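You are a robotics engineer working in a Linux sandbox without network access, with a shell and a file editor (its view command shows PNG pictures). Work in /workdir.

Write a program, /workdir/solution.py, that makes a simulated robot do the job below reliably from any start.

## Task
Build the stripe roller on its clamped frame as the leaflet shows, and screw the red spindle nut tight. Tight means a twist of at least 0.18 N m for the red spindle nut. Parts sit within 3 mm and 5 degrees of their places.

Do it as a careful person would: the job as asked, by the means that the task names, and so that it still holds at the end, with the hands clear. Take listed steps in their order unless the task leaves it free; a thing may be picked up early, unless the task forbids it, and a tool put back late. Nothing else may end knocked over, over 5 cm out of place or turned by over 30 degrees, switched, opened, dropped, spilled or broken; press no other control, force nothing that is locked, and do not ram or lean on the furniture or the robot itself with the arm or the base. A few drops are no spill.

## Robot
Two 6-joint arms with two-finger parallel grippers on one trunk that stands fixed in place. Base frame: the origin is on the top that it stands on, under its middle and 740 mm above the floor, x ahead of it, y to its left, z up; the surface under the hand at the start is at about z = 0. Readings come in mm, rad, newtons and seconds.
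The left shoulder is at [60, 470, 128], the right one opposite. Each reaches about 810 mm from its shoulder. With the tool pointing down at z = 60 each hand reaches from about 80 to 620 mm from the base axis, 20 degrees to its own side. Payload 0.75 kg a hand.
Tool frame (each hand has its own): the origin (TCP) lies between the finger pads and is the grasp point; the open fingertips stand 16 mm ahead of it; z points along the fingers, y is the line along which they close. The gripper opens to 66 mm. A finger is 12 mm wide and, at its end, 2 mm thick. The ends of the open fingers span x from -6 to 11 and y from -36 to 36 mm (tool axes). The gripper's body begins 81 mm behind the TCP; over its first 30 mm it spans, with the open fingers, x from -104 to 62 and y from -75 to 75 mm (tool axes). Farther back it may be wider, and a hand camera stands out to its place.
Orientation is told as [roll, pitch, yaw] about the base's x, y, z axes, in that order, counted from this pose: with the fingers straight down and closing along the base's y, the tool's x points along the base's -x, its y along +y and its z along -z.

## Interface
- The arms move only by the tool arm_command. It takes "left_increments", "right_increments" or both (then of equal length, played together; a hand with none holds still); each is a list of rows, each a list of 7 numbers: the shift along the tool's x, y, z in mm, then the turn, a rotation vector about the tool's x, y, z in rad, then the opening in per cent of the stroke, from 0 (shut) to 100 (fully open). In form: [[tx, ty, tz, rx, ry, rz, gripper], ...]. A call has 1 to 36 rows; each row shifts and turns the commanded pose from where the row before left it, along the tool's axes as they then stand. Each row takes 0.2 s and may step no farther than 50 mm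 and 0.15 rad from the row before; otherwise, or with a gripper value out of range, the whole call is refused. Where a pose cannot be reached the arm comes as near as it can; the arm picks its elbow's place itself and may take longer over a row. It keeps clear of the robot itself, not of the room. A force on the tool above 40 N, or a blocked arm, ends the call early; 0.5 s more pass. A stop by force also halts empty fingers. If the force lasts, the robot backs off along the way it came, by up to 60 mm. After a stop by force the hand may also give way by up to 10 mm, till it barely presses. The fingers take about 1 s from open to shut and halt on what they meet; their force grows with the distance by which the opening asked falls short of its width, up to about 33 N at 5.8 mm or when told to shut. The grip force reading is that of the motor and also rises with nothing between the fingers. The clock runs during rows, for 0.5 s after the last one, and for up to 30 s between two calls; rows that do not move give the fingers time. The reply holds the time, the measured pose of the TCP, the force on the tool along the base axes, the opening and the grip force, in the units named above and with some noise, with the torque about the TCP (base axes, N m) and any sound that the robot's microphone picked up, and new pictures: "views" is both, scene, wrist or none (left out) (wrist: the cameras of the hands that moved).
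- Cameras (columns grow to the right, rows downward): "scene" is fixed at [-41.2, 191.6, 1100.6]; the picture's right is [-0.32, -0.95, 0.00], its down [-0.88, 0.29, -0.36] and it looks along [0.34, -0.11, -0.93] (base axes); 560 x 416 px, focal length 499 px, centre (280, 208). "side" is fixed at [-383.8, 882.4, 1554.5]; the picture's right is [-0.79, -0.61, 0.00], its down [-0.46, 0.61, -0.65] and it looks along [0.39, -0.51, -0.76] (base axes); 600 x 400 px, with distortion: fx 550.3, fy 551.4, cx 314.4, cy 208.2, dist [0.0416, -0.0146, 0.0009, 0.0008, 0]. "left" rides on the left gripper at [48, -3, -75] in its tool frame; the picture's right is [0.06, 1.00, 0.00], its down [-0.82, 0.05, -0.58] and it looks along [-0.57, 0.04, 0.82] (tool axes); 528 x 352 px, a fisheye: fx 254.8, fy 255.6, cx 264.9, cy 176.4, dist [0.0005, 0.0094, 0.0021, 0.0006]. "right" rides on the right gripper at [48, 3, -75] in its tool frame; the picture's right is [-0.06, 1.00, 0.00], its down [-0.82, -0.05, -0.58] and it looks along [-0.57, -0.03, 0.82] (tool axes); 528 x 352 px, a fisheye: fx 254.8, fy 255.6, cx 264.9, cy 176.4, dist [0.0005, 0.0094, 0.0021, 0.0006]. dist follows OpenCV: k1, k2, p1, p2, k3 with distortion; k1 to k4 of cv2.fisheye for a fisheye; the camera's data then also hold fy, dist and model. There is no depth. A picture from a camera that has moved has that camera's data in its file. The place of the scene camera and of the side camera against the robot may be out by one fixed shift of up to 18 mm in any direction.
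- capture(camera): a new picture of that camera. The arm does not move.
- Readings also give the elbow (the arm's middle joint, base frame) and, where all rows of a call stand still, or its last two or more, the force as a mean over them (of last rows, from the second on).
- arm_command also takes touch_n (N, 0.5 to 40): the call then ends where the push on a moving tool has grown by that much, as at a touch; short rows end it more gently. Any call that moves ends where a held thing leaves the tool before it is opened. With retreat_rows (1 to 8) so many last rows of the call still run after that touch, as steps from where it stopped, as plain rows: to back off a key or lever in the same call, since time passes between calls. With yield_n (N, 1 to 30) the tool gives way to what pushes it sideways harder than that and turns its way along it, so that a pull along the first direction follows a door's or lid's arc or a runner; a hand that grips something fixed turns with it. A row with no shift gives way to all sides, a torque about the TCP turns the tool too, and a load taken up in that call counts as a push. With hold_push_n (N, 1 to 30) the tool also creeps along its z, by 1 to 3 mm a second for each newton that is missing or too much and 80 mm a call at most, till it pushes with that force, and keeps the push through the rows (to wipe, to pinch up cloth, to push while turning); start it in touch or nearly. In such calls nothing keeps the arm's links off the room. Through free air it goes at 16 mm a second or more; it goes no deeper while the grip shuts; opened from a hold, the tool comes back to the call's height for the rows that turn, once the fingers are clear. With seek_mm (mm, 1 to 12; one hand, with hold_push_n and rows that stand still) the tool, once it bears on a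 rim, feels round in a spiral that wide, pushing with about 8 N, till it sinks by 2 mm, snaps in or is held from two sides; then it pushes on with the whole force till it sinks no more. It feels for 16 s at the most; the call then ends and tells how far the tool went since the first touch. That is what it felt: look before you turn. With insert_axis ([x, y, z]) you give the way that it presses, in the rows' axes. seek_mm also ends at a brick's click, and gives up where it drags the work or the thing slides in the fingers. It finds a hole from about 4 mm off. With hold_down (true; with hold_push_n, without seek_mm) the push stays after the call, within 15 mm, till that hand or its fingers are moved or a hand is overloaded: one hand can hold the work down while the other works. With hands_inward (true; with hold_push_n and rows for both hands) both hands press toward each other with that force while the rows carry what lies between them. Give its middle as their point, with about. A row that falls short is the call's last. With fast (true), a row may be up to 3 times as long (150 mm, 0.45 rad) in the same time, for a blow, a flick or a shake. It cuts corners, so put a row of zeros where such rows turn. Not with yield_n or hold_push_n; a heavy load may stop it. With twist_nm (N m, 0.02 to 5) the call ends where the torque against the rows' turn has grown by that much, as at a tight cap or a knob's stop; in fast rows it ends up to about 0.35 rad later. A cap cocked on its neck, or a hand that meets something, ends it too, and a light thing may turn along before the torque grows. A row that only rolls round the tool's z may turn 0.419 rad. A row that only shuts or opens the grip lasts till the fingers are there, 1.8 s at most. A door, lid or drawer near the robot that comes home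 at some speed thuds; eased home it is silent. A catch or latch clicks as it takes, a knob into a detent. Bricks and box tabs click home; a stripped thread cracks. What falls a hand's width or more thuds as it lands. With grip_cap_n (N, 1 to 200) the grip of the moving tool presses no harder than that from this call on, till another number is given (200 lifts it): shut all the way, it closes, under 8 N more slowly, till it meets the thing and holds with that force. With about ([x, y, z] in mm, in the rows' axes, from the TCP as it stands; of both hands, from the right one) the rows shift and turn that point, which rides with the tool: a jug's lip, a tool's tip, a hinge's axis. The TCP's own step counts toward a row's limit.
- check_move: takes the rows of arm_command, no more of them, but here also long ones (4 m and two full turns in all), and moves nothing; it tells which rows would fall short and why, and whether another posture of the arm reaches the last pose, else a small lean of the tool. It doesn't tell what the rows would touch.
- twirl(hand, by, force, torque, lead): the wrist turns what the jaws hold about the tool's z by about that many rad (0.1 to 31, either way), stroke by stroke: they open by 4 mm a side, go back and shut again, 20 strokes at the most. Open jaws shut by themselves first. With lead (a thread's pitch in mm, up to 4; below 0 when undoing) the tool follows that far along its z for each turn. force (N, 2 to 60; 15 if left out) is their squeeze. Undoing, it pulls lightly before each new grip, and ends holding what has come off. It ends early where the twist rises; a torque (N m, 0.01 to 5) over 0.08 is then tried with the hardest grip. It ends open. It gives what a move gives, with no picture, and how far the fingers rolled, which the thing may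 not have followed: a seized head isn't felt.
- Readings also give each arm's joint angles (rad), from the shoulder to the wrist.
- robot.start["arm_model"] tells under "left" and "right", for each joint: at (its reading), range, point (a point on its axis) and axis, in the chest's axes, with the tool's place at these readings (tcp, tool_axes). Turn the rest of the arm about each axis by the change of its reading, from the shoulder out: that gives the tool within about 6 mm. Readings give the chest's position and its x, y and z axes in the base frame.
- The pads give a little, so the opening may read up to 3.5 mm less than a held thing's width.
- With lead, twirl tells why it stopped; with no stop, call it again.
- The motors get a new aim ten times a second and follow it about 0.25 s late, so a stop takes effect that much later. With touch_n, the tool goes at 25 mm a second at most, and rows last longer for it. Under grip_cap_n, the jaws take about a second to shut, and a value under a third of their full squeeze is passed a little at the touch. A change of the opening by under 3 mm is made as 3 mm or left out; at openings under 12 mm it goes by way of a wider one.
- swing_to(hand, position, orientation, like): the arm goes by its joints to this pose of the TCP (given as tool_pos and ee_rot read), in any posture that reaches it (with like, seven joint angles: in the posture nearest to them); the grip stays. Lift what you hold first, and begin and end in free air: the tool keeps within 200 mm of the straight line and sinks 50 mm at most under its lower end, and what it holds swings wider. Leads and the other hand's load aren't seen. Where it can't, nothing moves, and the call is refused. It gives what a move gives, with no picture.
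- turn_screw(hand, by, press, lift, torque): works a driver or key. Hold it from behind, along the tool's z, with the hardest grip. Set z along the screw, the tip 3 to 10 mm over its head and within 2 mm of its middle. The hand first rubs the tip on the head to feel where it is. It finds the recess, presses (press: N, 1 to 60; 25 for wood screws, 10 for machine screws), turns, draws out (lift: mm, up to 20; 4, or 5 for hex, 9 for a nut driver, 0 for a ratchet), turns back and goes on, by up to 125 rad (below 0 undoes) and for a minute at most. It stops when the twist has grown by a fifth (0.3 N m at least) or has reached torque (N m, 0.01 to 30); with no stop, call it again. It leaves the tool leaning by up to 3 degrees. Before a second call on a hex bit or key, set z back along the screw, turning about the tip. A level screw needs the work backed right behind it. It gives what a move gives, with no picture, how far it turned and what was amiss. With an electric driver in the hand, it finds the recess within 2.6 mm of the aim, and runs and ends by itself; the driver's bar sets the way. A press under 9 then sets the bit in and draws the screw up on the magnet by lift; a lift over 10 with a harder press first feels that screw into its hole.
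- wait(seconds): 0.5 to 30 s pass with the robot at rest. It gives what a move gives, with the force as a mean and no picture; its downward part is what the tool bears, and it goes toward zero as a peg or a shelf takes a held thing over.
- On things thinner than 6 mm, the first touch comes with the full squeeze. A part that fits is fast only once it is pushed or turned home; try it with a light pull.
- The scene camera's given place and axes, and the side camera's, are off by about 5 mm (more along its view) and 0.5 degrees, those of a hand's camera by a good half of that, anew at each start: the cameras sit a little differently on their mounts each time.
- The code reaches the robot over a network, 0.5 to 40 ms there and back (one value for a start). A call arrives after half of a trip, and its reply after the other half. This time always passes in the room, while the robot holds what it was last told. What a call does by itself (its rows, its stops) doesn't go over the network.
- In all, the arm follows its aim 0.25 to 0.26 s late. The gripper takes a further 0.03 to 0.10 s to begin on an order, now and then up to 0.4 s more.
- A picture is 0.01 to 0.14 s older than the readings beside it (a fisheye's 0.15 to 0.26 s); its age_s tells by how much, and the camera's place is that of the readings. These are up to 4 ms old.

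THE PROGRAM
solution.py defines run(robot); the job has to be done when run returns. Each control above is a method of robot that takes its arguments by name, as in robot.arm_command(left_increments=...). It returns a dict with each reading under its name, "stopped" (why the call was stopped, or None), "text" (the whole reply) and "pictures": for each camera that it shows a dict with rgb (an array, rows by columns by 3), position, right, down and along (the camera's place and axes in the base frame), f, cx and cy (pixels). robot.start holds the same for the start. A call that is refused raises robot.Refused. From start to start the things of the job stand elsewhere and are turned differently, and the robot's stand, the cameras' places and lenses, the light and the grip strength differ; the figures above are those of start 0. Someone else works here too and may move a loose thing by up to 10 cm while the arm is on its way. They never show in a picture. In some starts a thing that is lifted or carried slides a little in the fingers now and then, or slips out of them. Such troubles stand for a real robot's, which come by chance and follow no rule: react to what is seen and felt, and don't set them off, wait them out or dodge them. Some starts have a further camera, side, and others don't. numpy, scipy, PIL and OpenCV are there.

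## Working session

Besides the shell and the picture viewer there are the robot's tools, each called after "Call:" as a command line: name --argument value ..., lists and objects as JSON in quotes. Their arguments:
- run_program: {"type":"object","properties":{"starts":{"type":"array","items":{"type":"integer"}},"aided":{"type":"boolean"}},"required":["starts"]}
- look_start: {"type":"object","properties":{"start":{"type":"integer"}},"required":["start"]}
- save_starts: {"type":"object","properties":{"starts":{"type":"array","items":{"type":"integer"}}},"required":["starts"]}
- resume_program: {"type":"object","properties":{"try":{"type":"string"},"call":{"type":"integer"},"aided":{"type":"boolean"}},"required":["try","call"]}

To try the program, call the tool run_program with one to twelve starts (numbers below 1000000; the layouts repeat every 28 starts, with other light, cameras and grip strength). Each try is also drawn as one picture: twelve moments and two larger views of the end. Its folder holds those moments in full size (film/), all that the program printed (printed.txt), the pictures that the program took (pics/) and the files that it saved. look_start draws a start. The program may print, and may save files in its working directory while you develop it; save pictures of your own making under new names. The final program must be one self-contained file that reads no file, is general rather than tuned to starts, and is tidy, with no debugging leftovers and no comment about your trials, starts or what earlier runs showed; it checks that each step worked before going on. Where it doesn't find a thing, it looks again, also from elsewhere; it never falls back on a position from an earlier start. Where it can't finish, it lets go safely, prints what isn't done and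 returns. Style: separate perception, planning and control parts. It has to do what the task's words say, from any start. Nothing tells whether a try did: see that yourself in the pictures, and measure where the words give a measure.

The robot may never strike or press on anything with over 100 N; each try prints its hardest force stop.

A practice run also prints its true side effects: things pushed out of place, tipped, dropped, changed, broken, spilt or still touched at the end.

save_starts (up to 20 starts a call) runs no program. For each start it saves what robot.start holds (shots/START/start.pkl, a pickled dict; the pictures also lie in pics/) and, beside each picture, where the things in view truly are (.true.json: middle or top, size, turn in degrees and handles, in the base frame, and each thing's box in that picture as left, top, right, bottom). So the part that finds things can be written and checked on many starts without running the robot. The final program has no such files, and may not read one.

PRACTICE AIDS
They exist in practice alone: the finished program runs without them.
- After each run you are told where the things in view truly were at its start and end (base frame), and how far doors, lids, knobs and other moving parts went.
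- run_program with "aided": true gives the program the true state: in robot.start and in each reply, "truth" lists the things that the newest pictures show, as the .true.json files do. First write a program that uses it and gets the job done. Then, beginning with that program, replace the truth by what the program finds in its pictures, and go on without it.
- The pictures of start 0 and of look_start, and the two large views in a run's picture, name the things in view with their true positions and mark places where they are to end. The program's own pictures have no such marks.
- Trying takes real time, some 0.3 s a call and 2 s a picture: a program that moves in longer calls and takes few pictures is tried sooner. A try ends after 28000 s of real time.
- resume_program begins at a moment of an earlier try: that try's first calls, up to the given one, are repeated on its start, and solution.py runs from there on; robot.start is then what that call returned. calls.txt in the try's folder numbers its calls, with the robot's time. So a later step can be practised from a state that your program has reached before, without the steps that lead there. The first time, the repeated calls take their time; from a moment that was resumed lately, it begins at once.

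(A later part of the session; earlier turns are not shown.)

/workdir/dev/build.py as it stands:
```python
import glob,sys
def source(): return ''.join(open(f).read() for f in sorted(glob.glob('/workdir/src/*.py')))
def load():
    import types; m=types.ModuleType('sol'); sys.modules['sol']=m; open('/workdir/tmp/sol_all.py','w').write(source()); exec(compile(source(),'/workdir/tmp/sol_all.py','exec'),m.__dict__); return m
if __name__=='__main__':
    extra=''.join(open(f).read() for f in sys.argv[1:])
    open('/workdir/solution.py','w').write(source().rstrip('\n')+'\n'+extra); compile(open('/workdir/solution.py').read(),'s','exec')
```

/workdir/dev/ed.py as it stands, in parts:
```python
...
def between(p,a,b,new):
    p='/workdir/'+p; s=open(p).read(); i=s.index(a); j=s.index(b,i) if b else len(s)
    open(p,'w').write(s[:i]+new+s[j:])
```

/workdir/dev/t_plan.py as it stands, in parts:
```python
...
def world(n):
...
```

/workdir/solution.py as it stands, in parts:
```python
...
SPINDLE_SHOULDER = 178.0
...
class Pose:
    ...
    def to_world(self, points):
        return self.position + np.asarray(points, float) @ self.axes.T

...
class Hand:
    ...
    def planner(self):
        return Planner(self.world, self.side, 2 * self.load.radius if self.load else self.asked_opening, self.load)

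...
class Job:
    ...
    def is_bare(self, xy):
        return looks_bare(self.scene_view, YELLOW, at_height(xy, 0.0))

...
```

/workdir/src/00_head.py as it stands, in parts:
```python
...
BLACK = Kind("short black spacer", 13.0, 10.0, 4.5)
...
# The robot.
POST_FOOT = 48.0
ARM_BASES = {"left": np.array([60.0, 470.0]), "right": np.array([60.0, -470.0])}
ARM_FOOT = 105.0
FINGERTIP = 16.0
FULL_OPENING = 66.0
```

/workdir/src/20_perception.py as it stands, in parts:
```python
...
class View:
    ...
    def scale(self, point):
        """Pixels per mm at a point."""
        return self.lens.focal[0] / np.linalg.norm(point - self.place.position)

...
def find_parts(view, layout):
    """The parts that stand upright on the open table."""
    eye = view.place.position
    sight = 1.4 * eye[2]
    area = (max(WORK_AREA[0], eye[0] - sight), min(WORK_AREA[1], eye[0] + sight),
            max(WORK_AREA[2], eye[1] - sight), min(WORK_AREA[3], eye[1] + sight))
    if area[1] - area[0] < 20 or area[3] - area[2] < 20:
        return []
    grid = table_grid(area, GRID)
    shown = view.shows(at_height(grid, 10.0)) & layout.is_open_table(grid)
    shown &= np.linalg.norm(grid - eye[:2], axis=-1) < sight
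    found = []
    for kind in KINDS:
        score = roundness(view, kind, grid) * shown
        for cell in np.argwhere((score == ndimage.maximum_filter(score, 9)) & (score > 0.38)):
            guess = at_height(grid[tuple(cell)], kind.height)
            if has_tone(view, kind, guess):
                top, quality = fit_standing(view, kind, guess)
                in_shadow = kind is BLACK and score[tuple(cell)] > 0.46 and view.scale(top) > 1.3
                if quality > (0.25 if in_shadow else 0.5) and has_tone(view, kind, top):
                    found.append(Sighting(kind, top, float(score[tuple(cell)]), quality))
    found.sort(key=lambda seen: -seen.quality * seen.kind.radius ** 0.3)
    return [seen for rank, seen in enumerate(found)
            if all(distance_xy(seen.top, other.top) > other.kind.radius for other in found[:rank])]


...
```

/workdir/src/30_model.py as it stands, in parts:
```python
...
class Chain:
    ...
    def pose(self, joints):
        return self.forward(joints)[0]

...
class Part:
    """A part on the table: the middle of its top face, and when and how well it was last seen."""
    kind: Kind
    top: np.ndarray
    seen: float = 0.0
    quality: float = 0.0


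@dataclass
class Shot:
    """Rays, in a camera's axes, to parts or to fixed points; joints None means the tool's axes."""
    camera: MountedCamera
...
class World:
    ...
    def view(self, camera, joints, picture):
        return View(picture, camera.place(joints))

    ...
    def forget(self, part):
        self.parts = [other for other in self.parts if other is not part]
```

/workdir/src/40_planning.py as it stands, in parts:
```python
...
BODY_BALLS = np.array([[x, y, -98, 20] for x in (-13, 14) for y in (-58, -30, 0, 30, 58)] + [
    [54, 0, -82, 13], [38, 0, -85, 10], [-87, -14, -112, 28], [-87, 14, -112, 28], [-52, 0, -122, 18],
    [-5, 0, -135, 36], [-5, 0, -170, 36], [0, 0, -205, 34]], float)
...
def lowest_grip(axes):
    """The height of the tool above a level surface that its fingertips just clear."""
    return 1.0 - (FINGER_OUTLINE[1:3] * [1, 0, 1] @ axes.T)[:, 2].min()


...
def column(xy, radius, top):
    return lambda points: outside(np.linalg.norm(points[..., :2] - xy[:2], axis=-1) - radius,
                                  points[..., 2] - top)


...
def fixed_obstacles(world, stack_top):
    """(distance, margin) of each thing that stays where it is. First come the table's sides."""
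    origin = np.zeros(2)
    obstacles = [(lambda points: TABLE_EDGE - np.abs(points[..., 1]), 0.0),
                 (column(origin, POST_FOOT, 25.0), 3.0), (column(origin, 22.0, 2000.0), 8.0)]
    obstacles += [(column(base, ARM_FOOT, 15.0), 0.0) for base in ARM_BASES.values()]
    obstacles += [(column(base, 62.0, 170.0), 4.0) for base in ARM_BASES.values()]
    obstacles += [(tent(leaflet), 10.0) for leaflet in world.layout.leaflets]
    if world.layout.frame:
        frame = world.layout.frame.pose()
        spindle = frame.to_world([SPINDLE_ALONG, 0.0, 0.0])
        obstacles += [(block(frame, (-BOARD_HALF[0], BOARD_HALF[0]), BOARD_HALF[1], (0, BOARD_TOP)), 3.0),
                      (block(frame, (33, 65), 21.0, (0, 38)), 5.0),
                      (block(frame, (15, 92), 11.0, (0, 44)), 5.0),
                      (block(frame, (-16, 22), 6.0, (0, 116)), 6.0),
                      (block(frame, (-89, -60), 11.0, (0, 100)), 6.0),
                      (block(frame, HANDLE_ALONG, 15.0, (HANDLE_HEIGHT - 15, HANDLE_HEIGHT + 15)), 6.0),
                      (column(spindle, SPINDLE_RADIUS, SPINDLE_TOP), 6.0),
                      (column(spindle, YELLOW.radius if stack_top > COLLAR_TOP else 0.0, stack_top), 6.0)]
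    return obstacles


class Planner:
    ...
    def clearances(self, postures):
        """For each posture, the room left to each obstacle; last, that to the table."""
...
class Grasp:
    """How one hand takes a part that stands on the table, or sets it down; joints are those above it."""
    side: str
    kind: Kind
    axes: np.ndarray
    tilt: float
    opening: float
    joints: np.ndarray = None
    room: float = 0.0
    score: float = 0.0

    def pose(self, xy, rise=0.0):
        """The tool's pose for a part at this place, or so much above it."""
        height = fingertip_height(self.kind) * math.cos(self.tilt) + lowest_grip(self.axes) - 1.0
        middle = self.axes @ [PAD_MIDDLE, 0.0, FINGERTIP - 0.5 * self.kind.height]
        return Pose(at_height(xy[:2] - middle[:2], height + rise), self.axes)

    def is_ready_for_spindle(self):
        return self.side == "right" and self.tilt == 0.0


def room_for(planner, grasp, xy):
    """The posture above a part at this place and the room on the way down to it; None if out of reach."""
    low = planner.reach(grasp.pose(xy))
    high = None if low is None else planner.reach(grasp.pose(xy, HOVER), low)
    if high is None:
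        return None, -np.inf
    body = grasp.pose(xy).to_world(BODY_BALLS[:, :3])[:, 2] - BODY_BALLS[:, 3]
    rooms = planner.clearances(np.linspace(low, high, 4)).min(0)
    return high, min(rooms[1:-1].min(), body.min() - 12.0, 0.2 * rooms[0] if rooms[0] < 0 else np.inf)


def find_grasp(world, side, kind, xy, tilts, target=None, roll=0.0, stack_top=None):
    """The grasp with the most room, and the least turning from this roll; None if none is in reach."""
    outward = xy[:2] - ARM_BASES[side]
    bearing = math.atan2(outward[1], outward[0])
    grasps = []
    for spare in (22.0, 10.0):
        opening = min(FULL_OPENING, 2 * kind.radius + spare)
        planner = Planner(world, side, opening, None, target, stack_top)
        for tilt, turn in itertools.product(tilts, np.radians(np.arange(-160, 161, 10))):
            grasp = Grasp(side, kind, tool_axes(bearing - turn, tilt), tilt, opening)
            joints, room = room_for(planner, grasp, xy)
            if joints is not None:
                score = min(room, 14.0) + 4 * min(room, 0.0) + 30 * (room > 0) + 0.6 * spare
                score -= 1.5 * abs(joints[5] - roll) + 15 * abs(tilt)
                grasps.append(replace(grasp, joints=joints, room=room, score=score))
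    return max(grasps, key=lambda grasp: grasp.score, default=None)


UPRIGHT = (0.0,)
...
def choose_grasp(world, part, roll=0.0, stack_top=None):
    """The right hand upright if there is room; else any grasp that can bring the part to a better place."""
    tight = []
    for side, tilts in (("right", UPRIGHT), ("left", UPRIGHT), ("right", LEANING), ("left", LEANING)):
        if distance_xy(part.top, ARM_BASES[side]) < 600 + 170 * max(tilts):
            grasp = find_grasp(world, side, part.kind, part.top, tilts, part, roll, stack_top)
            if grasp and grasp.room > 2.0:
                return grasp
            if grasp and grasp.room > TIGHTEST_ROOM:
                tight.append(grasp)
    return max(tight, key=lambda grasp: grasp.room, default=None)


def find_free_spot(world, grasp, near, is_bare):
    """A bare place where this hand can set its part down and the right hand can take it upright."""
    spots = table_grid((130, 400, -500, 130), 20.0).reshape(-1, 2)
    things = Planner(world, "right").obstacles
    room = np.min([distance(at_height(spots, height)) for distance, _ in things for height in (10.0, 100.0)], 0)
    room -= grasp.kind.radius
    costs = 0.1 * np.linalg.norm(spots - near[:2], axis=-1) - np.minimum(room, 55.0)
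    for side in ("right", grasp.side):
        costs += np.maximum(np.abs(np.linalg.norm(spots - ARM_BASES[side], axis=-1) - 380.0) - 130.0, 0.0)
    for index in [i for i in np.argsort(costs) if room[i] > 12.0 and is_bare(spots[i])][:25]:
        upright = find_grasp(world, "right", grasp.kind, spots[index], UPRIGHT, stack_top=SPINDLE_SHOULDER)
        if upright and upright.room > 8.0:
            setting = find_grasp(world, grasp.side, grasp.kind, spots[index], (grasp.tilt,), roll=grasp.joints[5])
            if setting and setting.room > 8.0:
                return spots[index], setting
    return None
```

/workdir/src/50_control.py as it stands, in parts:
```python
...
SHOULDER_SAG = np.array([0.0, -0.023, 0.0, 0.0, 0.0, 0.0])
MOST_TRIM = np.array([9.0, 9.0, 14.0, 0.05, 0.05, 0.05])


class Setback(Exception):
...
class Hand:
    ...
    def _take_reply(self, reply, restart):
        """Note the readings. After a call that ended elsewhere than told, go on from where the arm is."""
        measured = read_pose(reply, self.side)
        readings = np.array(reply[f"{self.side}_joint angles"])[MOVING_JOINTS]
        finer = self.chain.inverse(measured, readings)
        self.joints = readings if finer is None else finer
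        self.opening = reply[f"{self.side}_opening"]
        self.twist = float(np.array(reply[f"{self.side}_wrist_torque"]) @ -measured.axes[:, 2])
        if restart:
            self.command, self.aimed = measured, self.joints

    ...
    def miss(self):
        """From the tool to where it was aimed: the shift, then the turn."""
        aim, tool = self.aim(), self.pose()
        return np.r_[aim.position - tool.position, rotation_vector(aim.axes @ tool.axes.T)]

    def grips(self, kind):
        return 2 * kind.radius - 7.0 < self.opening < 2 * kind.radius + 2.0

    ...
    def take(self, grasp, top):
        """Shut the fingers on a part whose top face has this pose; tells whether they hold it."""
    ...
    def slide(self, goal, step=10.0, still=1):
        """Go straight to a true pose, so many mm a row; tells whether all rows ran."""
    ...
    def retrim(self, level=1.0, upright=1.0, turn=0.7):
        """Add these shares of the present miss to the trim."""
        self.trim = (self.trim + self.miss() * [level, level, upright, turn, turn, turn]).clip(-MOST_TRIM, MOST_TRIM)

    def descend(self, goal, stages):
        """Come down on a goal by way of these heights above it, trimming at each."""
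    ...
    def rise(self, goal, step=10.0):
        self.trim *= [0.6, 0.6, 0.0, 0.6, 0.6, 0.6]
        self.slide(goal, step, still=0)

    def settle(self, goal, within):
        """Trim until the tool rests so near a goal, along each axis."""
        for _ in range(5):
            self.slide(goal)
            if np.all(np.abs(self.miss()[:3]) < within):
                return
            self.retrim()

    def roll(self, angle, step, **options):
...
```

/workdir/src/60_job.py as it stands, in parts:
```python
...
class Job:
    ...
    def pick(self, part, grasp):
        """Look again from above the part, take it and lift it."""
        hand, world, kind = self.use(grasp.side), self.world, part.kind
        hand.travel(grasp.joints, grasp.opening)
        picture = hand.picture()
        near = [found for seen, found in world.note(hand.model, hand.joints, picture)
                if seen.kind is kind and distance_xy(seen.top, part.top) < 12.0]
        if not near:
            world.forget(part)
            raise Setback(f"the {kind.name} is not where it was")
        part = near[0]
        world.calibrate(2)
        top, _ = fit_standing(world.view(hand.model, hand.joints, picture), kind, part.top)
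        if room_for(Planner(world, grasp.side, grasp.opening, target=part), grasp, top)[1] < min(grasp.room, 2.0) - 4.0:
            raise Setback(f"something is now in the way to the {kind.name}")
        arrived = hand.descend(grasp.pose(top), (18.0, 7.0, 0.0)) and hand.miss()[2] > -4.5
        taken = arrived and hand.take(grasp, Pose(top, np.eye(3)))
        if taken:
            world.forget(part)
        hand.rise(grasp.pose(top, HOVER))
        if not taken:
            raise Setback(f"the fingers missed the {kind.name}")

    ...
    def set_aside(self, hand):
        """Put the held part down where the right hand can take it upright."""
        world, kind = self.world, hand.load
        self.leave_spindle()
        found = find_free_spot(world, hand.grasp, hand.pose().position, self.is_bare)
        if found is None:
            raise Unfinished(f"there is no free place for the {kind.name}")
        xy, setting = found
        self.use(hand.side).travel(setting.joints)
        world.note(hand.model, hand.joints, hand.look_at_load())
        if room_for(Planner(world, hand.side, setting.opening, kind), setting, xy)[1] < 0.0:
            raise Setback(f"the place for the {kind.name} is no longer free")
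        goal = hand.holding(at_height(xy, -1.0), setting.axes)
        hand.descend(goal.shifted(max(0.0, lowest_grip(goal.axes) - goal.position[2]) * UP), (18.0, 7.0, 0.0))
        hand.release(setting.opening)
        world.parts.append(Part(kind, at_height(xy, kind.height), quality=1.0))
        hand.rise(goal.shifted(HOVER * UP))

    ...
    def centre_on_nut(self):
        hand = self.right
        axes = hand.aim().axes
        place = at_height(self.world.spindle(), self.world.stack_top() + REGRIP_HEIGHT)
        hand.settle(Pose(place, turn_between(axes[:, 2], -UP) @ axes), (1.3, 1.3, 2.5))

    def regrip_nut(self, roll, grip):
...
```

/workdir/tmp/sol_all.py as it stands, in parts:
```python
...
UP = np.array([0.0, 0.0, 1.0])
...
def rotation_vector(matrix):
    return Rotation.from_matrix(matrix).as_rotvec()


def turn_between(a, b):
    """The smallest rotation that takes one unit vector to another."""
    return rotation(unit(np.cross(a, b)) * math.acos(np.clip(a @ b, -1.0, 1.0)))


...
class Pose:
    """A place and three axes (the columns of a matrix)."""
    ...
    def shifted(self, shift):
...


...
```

```bash
cd /workdir; python3 - <<'E'
import sys; sys.path.insert(0,'dev'); from ed import *
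sub('src/00_head.py',
("""POST_FOOT = 48.0
""","""POST_FOOT, POST_FOOT_TOP = 48.0, 52.0
"""),
("ARM_FOOT = 105.0\n","ARM_FOOT, ARM_FOOT_TOP = 107.0, 86.0\n"))
sub('src/40_planning.py',
("(column(origin, POST_FOOT, 25.0), 3.0), (column(origin, 22.0, 2000.0), 8.0)]","(column(origin, POST_FOOT, POST_FOOT_TOP), 8.0), (column(origin, 22.0, 2000.0), 10.0)]"),
("(column(base, ARM_FOOT, 15.0), 0.0)","(column(base, ARM_FOOT, ARM_FOOT_TOP), 8.0)"),
("""    room: float = 0.0
    score: float = 0.0
""","""    room: float = 0.0
    score: float = 0.0
    failures: int = 0
"""),
("""    def is_ready_for_spindle(self):""","""    def is_like(self, other):
        return self.side == other.side and np.linalg.norm(rotation_vector(self.axes @ other.axes.T)) < 0.3

    def is_ready_for_spindle(self):"""),
("""                score = min(room, 14.0) + 4 * min(room, 0.0) + 30 * (room > 0) + 0.6 * spare
                score -= 1.5 * abs(joints[5] - roll) + 15 * abs(tilt)
                grasps.append(replace(grasp, joints=joints, room=room, score=score))
""","""                failures = sum(map(grasp.is_like, target.failed_grasps if target else ()))
                score = min(room, 14.0) + 4 * min(room, 0.0) + 30 * (room > 0) + 0.6 * spare
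                score -= 1.5 * abs(joints[5] - roll) + 15 * abs(tilt) + 20 * failures
                grasps.append(replace(grasp, joints=joints, room=room, score=score, failures=failures))
"""),
("""            if grasp and grasp.room > 2.0:
""","""            if grasp and grasp.room > 2.0 and not grasp.failures and len(part.failed_grasps) < 3 + 9 * bool(grasp.tilt):
"""),
("key=lambda grasp: grasp.room, default=None)","key=lambda grasp: grasp.room - 10 * grasp.failures, default=None)"),
)
sub('src/40_planning.py',(" and len(part.failed_grasps) < 3 + 9 * bool(grasp.tilt):",":"))
sub('src/30_model.py',("""    quality: float = 0.0


@dataclass
class Shot""","""    quality: float = 0.0
    failed_grasps: list = field(default_factory=list)


@dataclass
class Shot"""))
sub('src/20_perception.py',("in_shadow = kind is BLACK and score[tuple(cell)] > 0.46 and view.scale(top) > 1.3",
"in_shadow = score[tuple(cell)] > (0.46 if kind is BLACK else 0.65) and view.scale(top) > 1.3"))
sub('src/50_control.py',
("MOST_TRIM = np.array([9.0, 9.0, 14.0, 0.05, 0.05, 0.05])\n","MOST_TRIM = np.array([9.0, 9.0, 14.0, 0.05, 0.05, 0.05])\nBEARING_FORCE = 12.0\n"),
("""        self.twist = float(""","""        self.support = reply[f"{self.side}_ft_force"][2]
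        self.twist = float("""),
("""    def grips(self, kind):""","""    def is_at(self, goal, within):
        return bool(np.all(np.abs(self.pose().position - goal.position) < within))

    def grips(self, kind):"""),
("""        self.trim *= [0.6, 0.6, 0.0, 0.6, 0.6, 0.6]
        self.slide(goal, step, still=0)
""","""        for kept in (0.6, 0.0):
            self.trim *= [kept, kept, 0.0, kept, kept, kept]
            if self.slide(goal, step, still=0):
                return
"""),
("""        \"\"\"Trim until the tool rests so near a goal, along each axis.\"\"\"
        for _ in range(5):
            self.slide(goal)
            if np.all(np.abs(self.miss()[:3]) < within):
                return
            self.retrim()
""","""        \"\"\"Trim until the tool rests so near the goal it was sent to, along each axis, or bears on something.\"\"\"
        for _ in range(4):
            if self.is_at(goal, within) or self.support > BEARING_FORCE:
                return
            self.retrim()
            self.slide(goal)
"""))
sub('src/60_job.py',
("""        arrived = hand.descend(grasp.pose(top), (18.0, 7.0, 0.0)) and hand.miss()[2] > -4.5
        taken = arrived and hand.take(grasp, Pose(top, np.eye(3)))
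        if taken:
            world.forget(part)
""","""        goal = grasp.pose(top)
        if hand.descend(goal, (18.0, 7.0, 0.0)):
            hand.settle(goal, (2.5, 2.5, 2.0))
        taken = hand.is_at(goal, (6.0, 6.0, 4.5)) and hand.take(grasp, Pose(top, np.eye(3)))
        if taken:
            world.forget(part)
        else:
            part.failed_grasps.append(grasp)
"""),
("""        hand.settle(Pose(place, turn_between(axes[:, 2], -UP) @ axes), (1.3, 1.3, 2.5))
""","""        goal = Pose(place, turn_between(axes[:, 2], -UP) @ axes)
        hand.slide(goal)
        hand.settle(goal, (1.3, 1.3, 2.5))
"""),
("""        hand.descend(goal.shifted(max(0.0, lowest_grip(goal.axes) - goal.position[2]) * UP), (18.0, 7.0, 0.0))
""","""        goal = goal.shifted(max(0.0, lowest_grip(goal.axes) - goal.position[2]) * UP)
        if hand.descend(goal, (18.0, 7.0, 0.0)):
            hand.settle(goal, (8.0, 8.0, 3.0))
"""))
E
grep -n "ARM_FOOT\|POST_FOOT" src/*.py; nproc; (for a in 0 7 14 21; do python3 dev/t_plan.py $a $((a+7)) > tmp/plan_$a.txt 2>&1 & done; wait); cat tmp/plan_0.txt tmp/plan_7.txt tmp/plan_14.txt tmp/plan_21.txt | cut -c1-420
```

```text
src/00_head.py:61:POST_FOOT, POST_FOOT_TOP = 48.0, 52.0
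src/00_head.py:63:ARM_FOOT, ARM_FOOT_TOP = 107.0, 86.0
src/20_perception.py:308:        free = np.linalg.norm(points, axis=-1) > POST_FOOT
src/20_perception.py:310:            free &= np.linalg.norm(points[..., :2] - base, axis=-1) > ARM_FOOT
src/40_planning.py:88:                 (column(origin, POST_FOOT, POST_FOOT_TOP), 8.0), (column(origin, 22.0, 2000.0), 10.0)]
src/40_planning.py:89:    obstacles += [(column(base, ARM_FOOT, ARM_FOOT_TOP), 8.0) for base in ARM_BASES.values()]
2
0 46s 33/3/4 | 14/4/4 | 27/3/4 | 14/3/3 | 39/4/4 | 15/2/3 R t0.2 [428. -29.]->[210.   0.] | 4/3/3 | 60/2/2 L t0.0 [264. 147.]->[190.  20.] | 60/2/3 L t0.0 [384. 147.]->[250.   0.] | 13/3/3
1 29s 8/4/4 | 61/2/3 | 63/4/4 | 10/3/3 | 19/3/3 | 26/3/3 | 28/3/4 | 20/4/4 | 30/2/2 L t0.0 [443.  83.]->[250.   0.] | 18/3/2 R t-0.4 [ 154. -359.]->[ 210. -260.]
2 57s 20/3/3 | 14/4/4 | 18/4/4 | 37/3/3 | 50/2/2 L t0.0 [323.  56.]->[250.   0.] | 17/4/2 R t-0.4 [ 254. -261.]->[ 190. -240.] | 13/4/4 | 15/4/4 | 13/2/3 R t0.2 [435. -11.]->[250. -20.] | 71/3/3
3 111s 17/3/3 | 46/3/3 | 15/3/3 | 35/3/3 | 1/3/4 R t-0.2 [ 403. -276.]->[ 210. -240.] | 15/3/2 R t-0.2 [ 210. -344.]->[ 210. -260.] | 13/3/2 R t-0.4 [ 130. -351.]->[ 170. -240.] | 15/2/2 R t0.4 [460.  20.]->[330. -40.] | 15/4/2 R t-0.4 [ 328. -441.]->[ 330. -460.] | 9/3/3
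4 78s 7/3/3 | 25/2/4 | 37/4/2 R t-0.4 [ 112. -309.]->[ 130. -120.] | 6/4/4 | 18/3/4 | 22/2/2 L t0.0 [384.  83.]->[250.   0.] | 75/2/2 L t0.0 [158. 147.]->[150.  20.] | 8/4/4 | 13/3/2 R t-0.4 [ 214. -417.]->[ 310. -420.] | 16/3/2 R t-0.4 [66. 48.]->[130.  20.]
5 39s 50/3/3 | 15/4/4 | 12/3/3 | 12/3/3 | 17/2/2 R t0.55 [469.  40.]->[310. -40.] | 74/2/2 L t0.0 [357.  56.]->[250.   0.] | 46/4/3 | 23/2/3 | 75/4/3 | 3/3/3 R t0.7 [ 379. -174.]->[350. -60.]
6 27s 17/3/4 | 21/3/3 | 41/3/4 | 30/4/4 | 6/3/3 | 36/2/2 L t0.0 [389. 110.]->[250.   0.] | 14/2/3 L t0.0 [481. 108.]->[250.   0.] | 18/4/4 | 13/3/2 R t-0.4 [ 274. -410.]->[ 310. -460.] | 30/2/3
7 50s 26/3/3 | 18/3/3 | 16/3/3 | 49/4/4 | 20/3/3 | 2/3/4 | 19/3/2 R t-0.2 [ 135. -316.]->[ 170. -240.] | 56/2/2 L t0.0 [317.  84.]->[250.   0.] | 3/3/4 R t0.4 [ 354. -241.]->[330. -60.] | 4/4/4
8 34s 47/3/3 | 63/4/4 | 6/3/3 | 16/3/3 | 28/3/4 | 16/3/3 | 17/3/2 R t-0.55 [ 261. -164.]->[ 210. -160.] | 66/3/3 | 27/4/3 | 15/3/3
9 23s 18/4/4 | 15/4/4 | 17/4/3 | 43/2/3 | 73/3/3 | 14/2/2 L t0.0 [481. 128.]->[250.   0.] | 13/3/4 | 14/3/4 | 20/3/4 | 14/3/3
10 53s 21/3/3 | 51/2/3 | 20/3/3 | 16/3/3 | 78/2/2 L t0.0 [320. 107.]->[130.  40.] | 18/4/2 R t-0.4 [ 332. -431.]->[ 330. -480.] | 75/4/4 | 19/4/4 | 29/3/2 R t-0.4 [ 109. -318.]->[ 170. -240.] | 76/4/3
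11 156s 75/3/3 | 24/3/4 | 4/3/None R t-0.7 [ 353. -274.]->None | 15/3/3 | 26/3/3 | 16/4/2 R t-0.4 [ 154. -334.]->[ 150. -220.] | 75/2/2 L t0.0 [296. 179.]->[250.   0.] | -3/3/4 R t0.55 [ 339. -143.]->[250.   0.] | 14/4/4 | 9/4/2 R t0.7 [ 228. -360.]->[ 310. -420.]
12 43s 23/3/4 | 22/2/3 | 15/3/3 | 68/2/3 | 12/3/2 R t-0.2 [320. -92.]->[330. -60.] | 22/2/2 L t0.0 [409.  48.]->[250.   0.] | 20/4/4 R t-0.4 [ 167. -366.]->[ 310. -460.] | 11/3/3 | 18/3/3 | 16/4/3
13 34s 32/3/3 | 37/4/3 | 18/3/3 | 39/3/3 | 36/4/4 | 15/3/3 | 37/3/2 R t-0.2 [ 154. -303.]->[ 170. -240.] | 20/2/3 L t0.0 [437. 146.]->[250.   0.] | 12/2/3 R t0.2 [428. -12.]->[250. -20.] | 10/4/4
14 57s 47/3/4 | 28/2/3 | 19/4/2 R t-0.4 [ 332. -361.]->[ 350. -380.] | 14/3/3 | 16/3/4 | 17/3/2 L t0.0 [369.  19.]->[250.   0.] | 24/3/3 L t0.0 [406. 132.]->[250.   0.] | 66/2/2 L t0.0 [322. 157.]->[250.   0.] | 8/4/5 R t-0.55 [ 198. -346.]->[ 310. -420.] | 62/4/3
15 20s 44/3/3 | 27/3/3 | 14/4/4 | 19/3/3 | 12/4/4 | 59/4/4 | 59/2/2 L t0.0 [398. 130.]->[250.   0.] | 14/2/4 | 26/3/3 | 42/2/3
16 59s 34/2/2 L t0.0 [285. 108.]->[170.  20.] | 37/2/3 | 28/3/3 | 11/4/4 | 3/3/3 | 75/2/2 L t0.0 [148. 132.]->[150.  20.] | 14/3/2 R t-0.2 [428. -16.]->[390. -80.] | 14/4/4 | 23/3/2 R t-0.4 [  81. -319.]->[ 130. -220.] | 6/4/4
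17 22s 12/3/3 | 39/3/3 | 14/4/3 | 66/4/4 | 13/3/4 | 13/3/2 L t0.0 [408.  71.]->[290.   0.] | 17/2/2 L t0.0 [312. 119.]->[270.   0.] | 61/4/4 | 27/2/3 L t0.0 [378. 143.]->[250.   0.] | 76/3/3
18 67s 20/3/4 | 32/2/4 | 15/3/4 | 48/4/4 | 44/2/2 L t0.0 [383.  31.]->[250.   0.] | 15/3/2 R t-0.4 [ 250. -136.]->[ 210. -100.] | 49/4/2 R t-0.2 [ 152. -279.]->[ 170. -240.] | 17/3/3 | 12/3/2 R t-0.2 [ 217. -500.]->[ 310. -500.] | 13/3/4
19 52s 75/4/3 | 40/2/3 | 29/4/4 | 14/4/4 | 16/4/4 | 15/3/3 | 75/3/3 | 33/3/3 | 9/3/3 R t-0.2 [ 200. -388.]->[ 210. -260.] | 16/3/3
20 31s 6/3/4 | 25/2/2 L t0.0 [349.  55.]->[130.  20.] | 6/4/4 | 14/3/3 | 25/3/3 | 14/3/3 | 66/4/3 | 35/2/2 L t0.0 [486.  76.]->[250.   0.] | 11/3/4 | 19/4/3
21 52s 3/3/3 | 16/4/3 | 5/4/4 | 14/3/3 | 78/3/3 | 16/3/3 R t-0.2 [ 242. -544.]->[ 310. -500.] | 13/3/3 | 17/2/2 L t0.0 [472.  81.]->[250.   0.] | 32/3/3 | 19/3/2 R t-0.4 [ 343. -434.]->[ 350. -460.]
22 37s 15/3/4 | 32/3/3 | 15/4/4 | 44/4/4 | 78/3/3 | 29/3/3 | 15/3/2 R t-0.4 [ 275. -364.]->[ 310. -420.] | 24/2/3 L t0.0 [447. 112.]->[250.   0.] | 6/4/4 | 15/3/3
23 31s 11/3/4 | 2/3/4 | 25/3/3 | 18/4/4 | 75/2/3 | 27/4/4 | 14/3/3 | 38/2/3 | 12/4/4 | 14/3/2 R t-0.4 [  83. -333.]->[ 130. -220.]
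24 120s 13/5/5 | 42/2/2 L t0.0 [324. 106.]->[130.  20.] | 54/3/3 | 37/2/3 | 51/4/4 | 55/3/2 R t-0.2 [ 102. -263.]->[ 130. -220.] | 10/3/4 R t0.2 [ 430. -179.]->[ 210. -180.] | 19/3/3 L t-0.55 [507.  90.]->[250.   0.] | 14/4/2 R t-0.4 [ 257. -308.]->[ 210. -260.] | 14/2/2 L t0.0 [410.  45.]->[250.   0.]
25 26s 14/3/4 | 14/4/4 | 16/3/3 | 35/3/3 | 45/2/3 L t0.0 [403.  60.]->[130. -40.] | 17/4/3 | 6/3/3 | 81/4/4 | 6/3/3 | 4/4/4
26 65s 42/3/3 | 16/2/3 | 15/4/3 | 63/3/3 | 55/2/2 L t0.0 [436.  53.]->[250.   0.] | 18/3/2 R t-0.4 [  91. -328.]->[ 170. -240.] | 75/4/3 | 15/3/4 | 2/4/2 R t0.2 [ 327. -499.]->[ 390. -500.] | 5/3/3
27 32s 40/2/2 L t0.0 [359. 153.]->[130.  40.] | 21/3/3 | 13/3/3 | 21/3/3 | 19/4/3 | 25/3/3 | 33/4/4 | 28/2/3 L t0.0 [377.  55.]->[130.  20.] | 16/4/2 R t-0.4 [ 149. -327.]->[ 150. -220.] | 40/3/3
```

```bash
cd /workdir; python3 - <<'E'
import sys; sys.path.insert(0,'dev'); from ed import *
between('src/40_planning.py',"    for index in [i for i in np.argsort(costs)",None,'''    best, best_room = None, 0.0
    for index in [i for i in np.argsort(costs) if room[i] > 12.0 and is_bare(spots[i])][:40]:
        upright = find_grasp(world, "right", grasp.kind, spots[index], UPRIGHT, stack_top=SPINDLE_SHOULDER)
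        if upright and upright.room > max(best_room, 3.0):
            setting = find_grasp(world, grasp.side, grasp.kind, spots[index], (grasp.tilt,), roll=grasp.joints[5])
            if setting and min(upright.room, setting.room) > best_room:
                best, best_room = (spots[index], setting), min(upright.room, setting.room)
        if best_room > 8.0:
            break
    return best
''')
sub('src/40_planning.py',("""    body = grasp.pose(xy).to_world(BODY_BALLS[:, :3])[:, 2] - BODY_BALLS[:, 3]
    rooms = planner.clearances(np.linspace(low, high, 4)).min(0)
    return high, min(rooms[1:-1].min(), body.min() - 12.0, 0.2 * rooms[0] if rooms[0] < 0 else np.inf)
""","""    over_table = (grasp.pose(xy).to_world(BODY_BALLS[:, :3])[:, 2] - BODY_BALLS[:, 3]).min() - 12.0
    rooms = planner.clearances(np.linspace(low, high, 4)).min(0)
    return high, min(rooms[1:-1].min(), 3.0 * over_table, 0.2 * rooms[0] if rooms[0] < 0 else np.inf)
"""))
E
python3 dev/t_plan.py 11 12; python3 dev/build.py dev/wrap.py; cp solution.py tmp/sol_020.py; timeout 500 python3 dev/dry2.py 3 1 0.02 | tail -5
```

```text
11 46s 81/3/3 | 24/3/4 | 4/3/2 R t-0.7 [ 353. -274.]->[ 390. -340.] | 15/3/3 | 26/3/3 | 16/4/2 R t-0.4 [ 154. -334.]->[ 150. -220.] | 93/2/2 L t0.0 [296. 179.]->[250.   0.] | -3/3/4 R t0.55 [ 339. -143.]->[250.   0.] | 14/4/4 | 7/4/2 R t-0.7 [ 228. -360.]->[ 310. -420.]
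Trying again: the fingers missed the nut
    wind_nut wound 0.47 idle 0.03
    run_nut_down wound in 3 strokes
real 53 cpu 54
t 527.6999999999989
```

```bash
cd /workdir; python3 - <<'E'
import sys; sys.path.insert(0,'dev'); from ed import *
sub('src/40_planning.py',("3.0 * over_table","over_table"))
E
python3 dev/t_plan.py 11 12; python3 dev/build.py dev/wrap.py; cp solution.py tmp/sol_020.py
```

```text
11 56s 75/3/3 | 24/3/4 | 4/3/2 R t-0.7 [ 353. -274.]->[ 390. -340.] | 15/3/3 | 26/3/3 | 16/4/2 R t-0.4 [ 154. -334.]->[ 150. -220.] | 75/2/2 L t0.0 [296. 179.]->[250.   0.] | -3/3/4 R t0.55 [ 339. -143.]->[250.   0.] | 14/4/4 | 9/4/2 R t0.7 [ 228. -360.]->[ 310. -420.]
```

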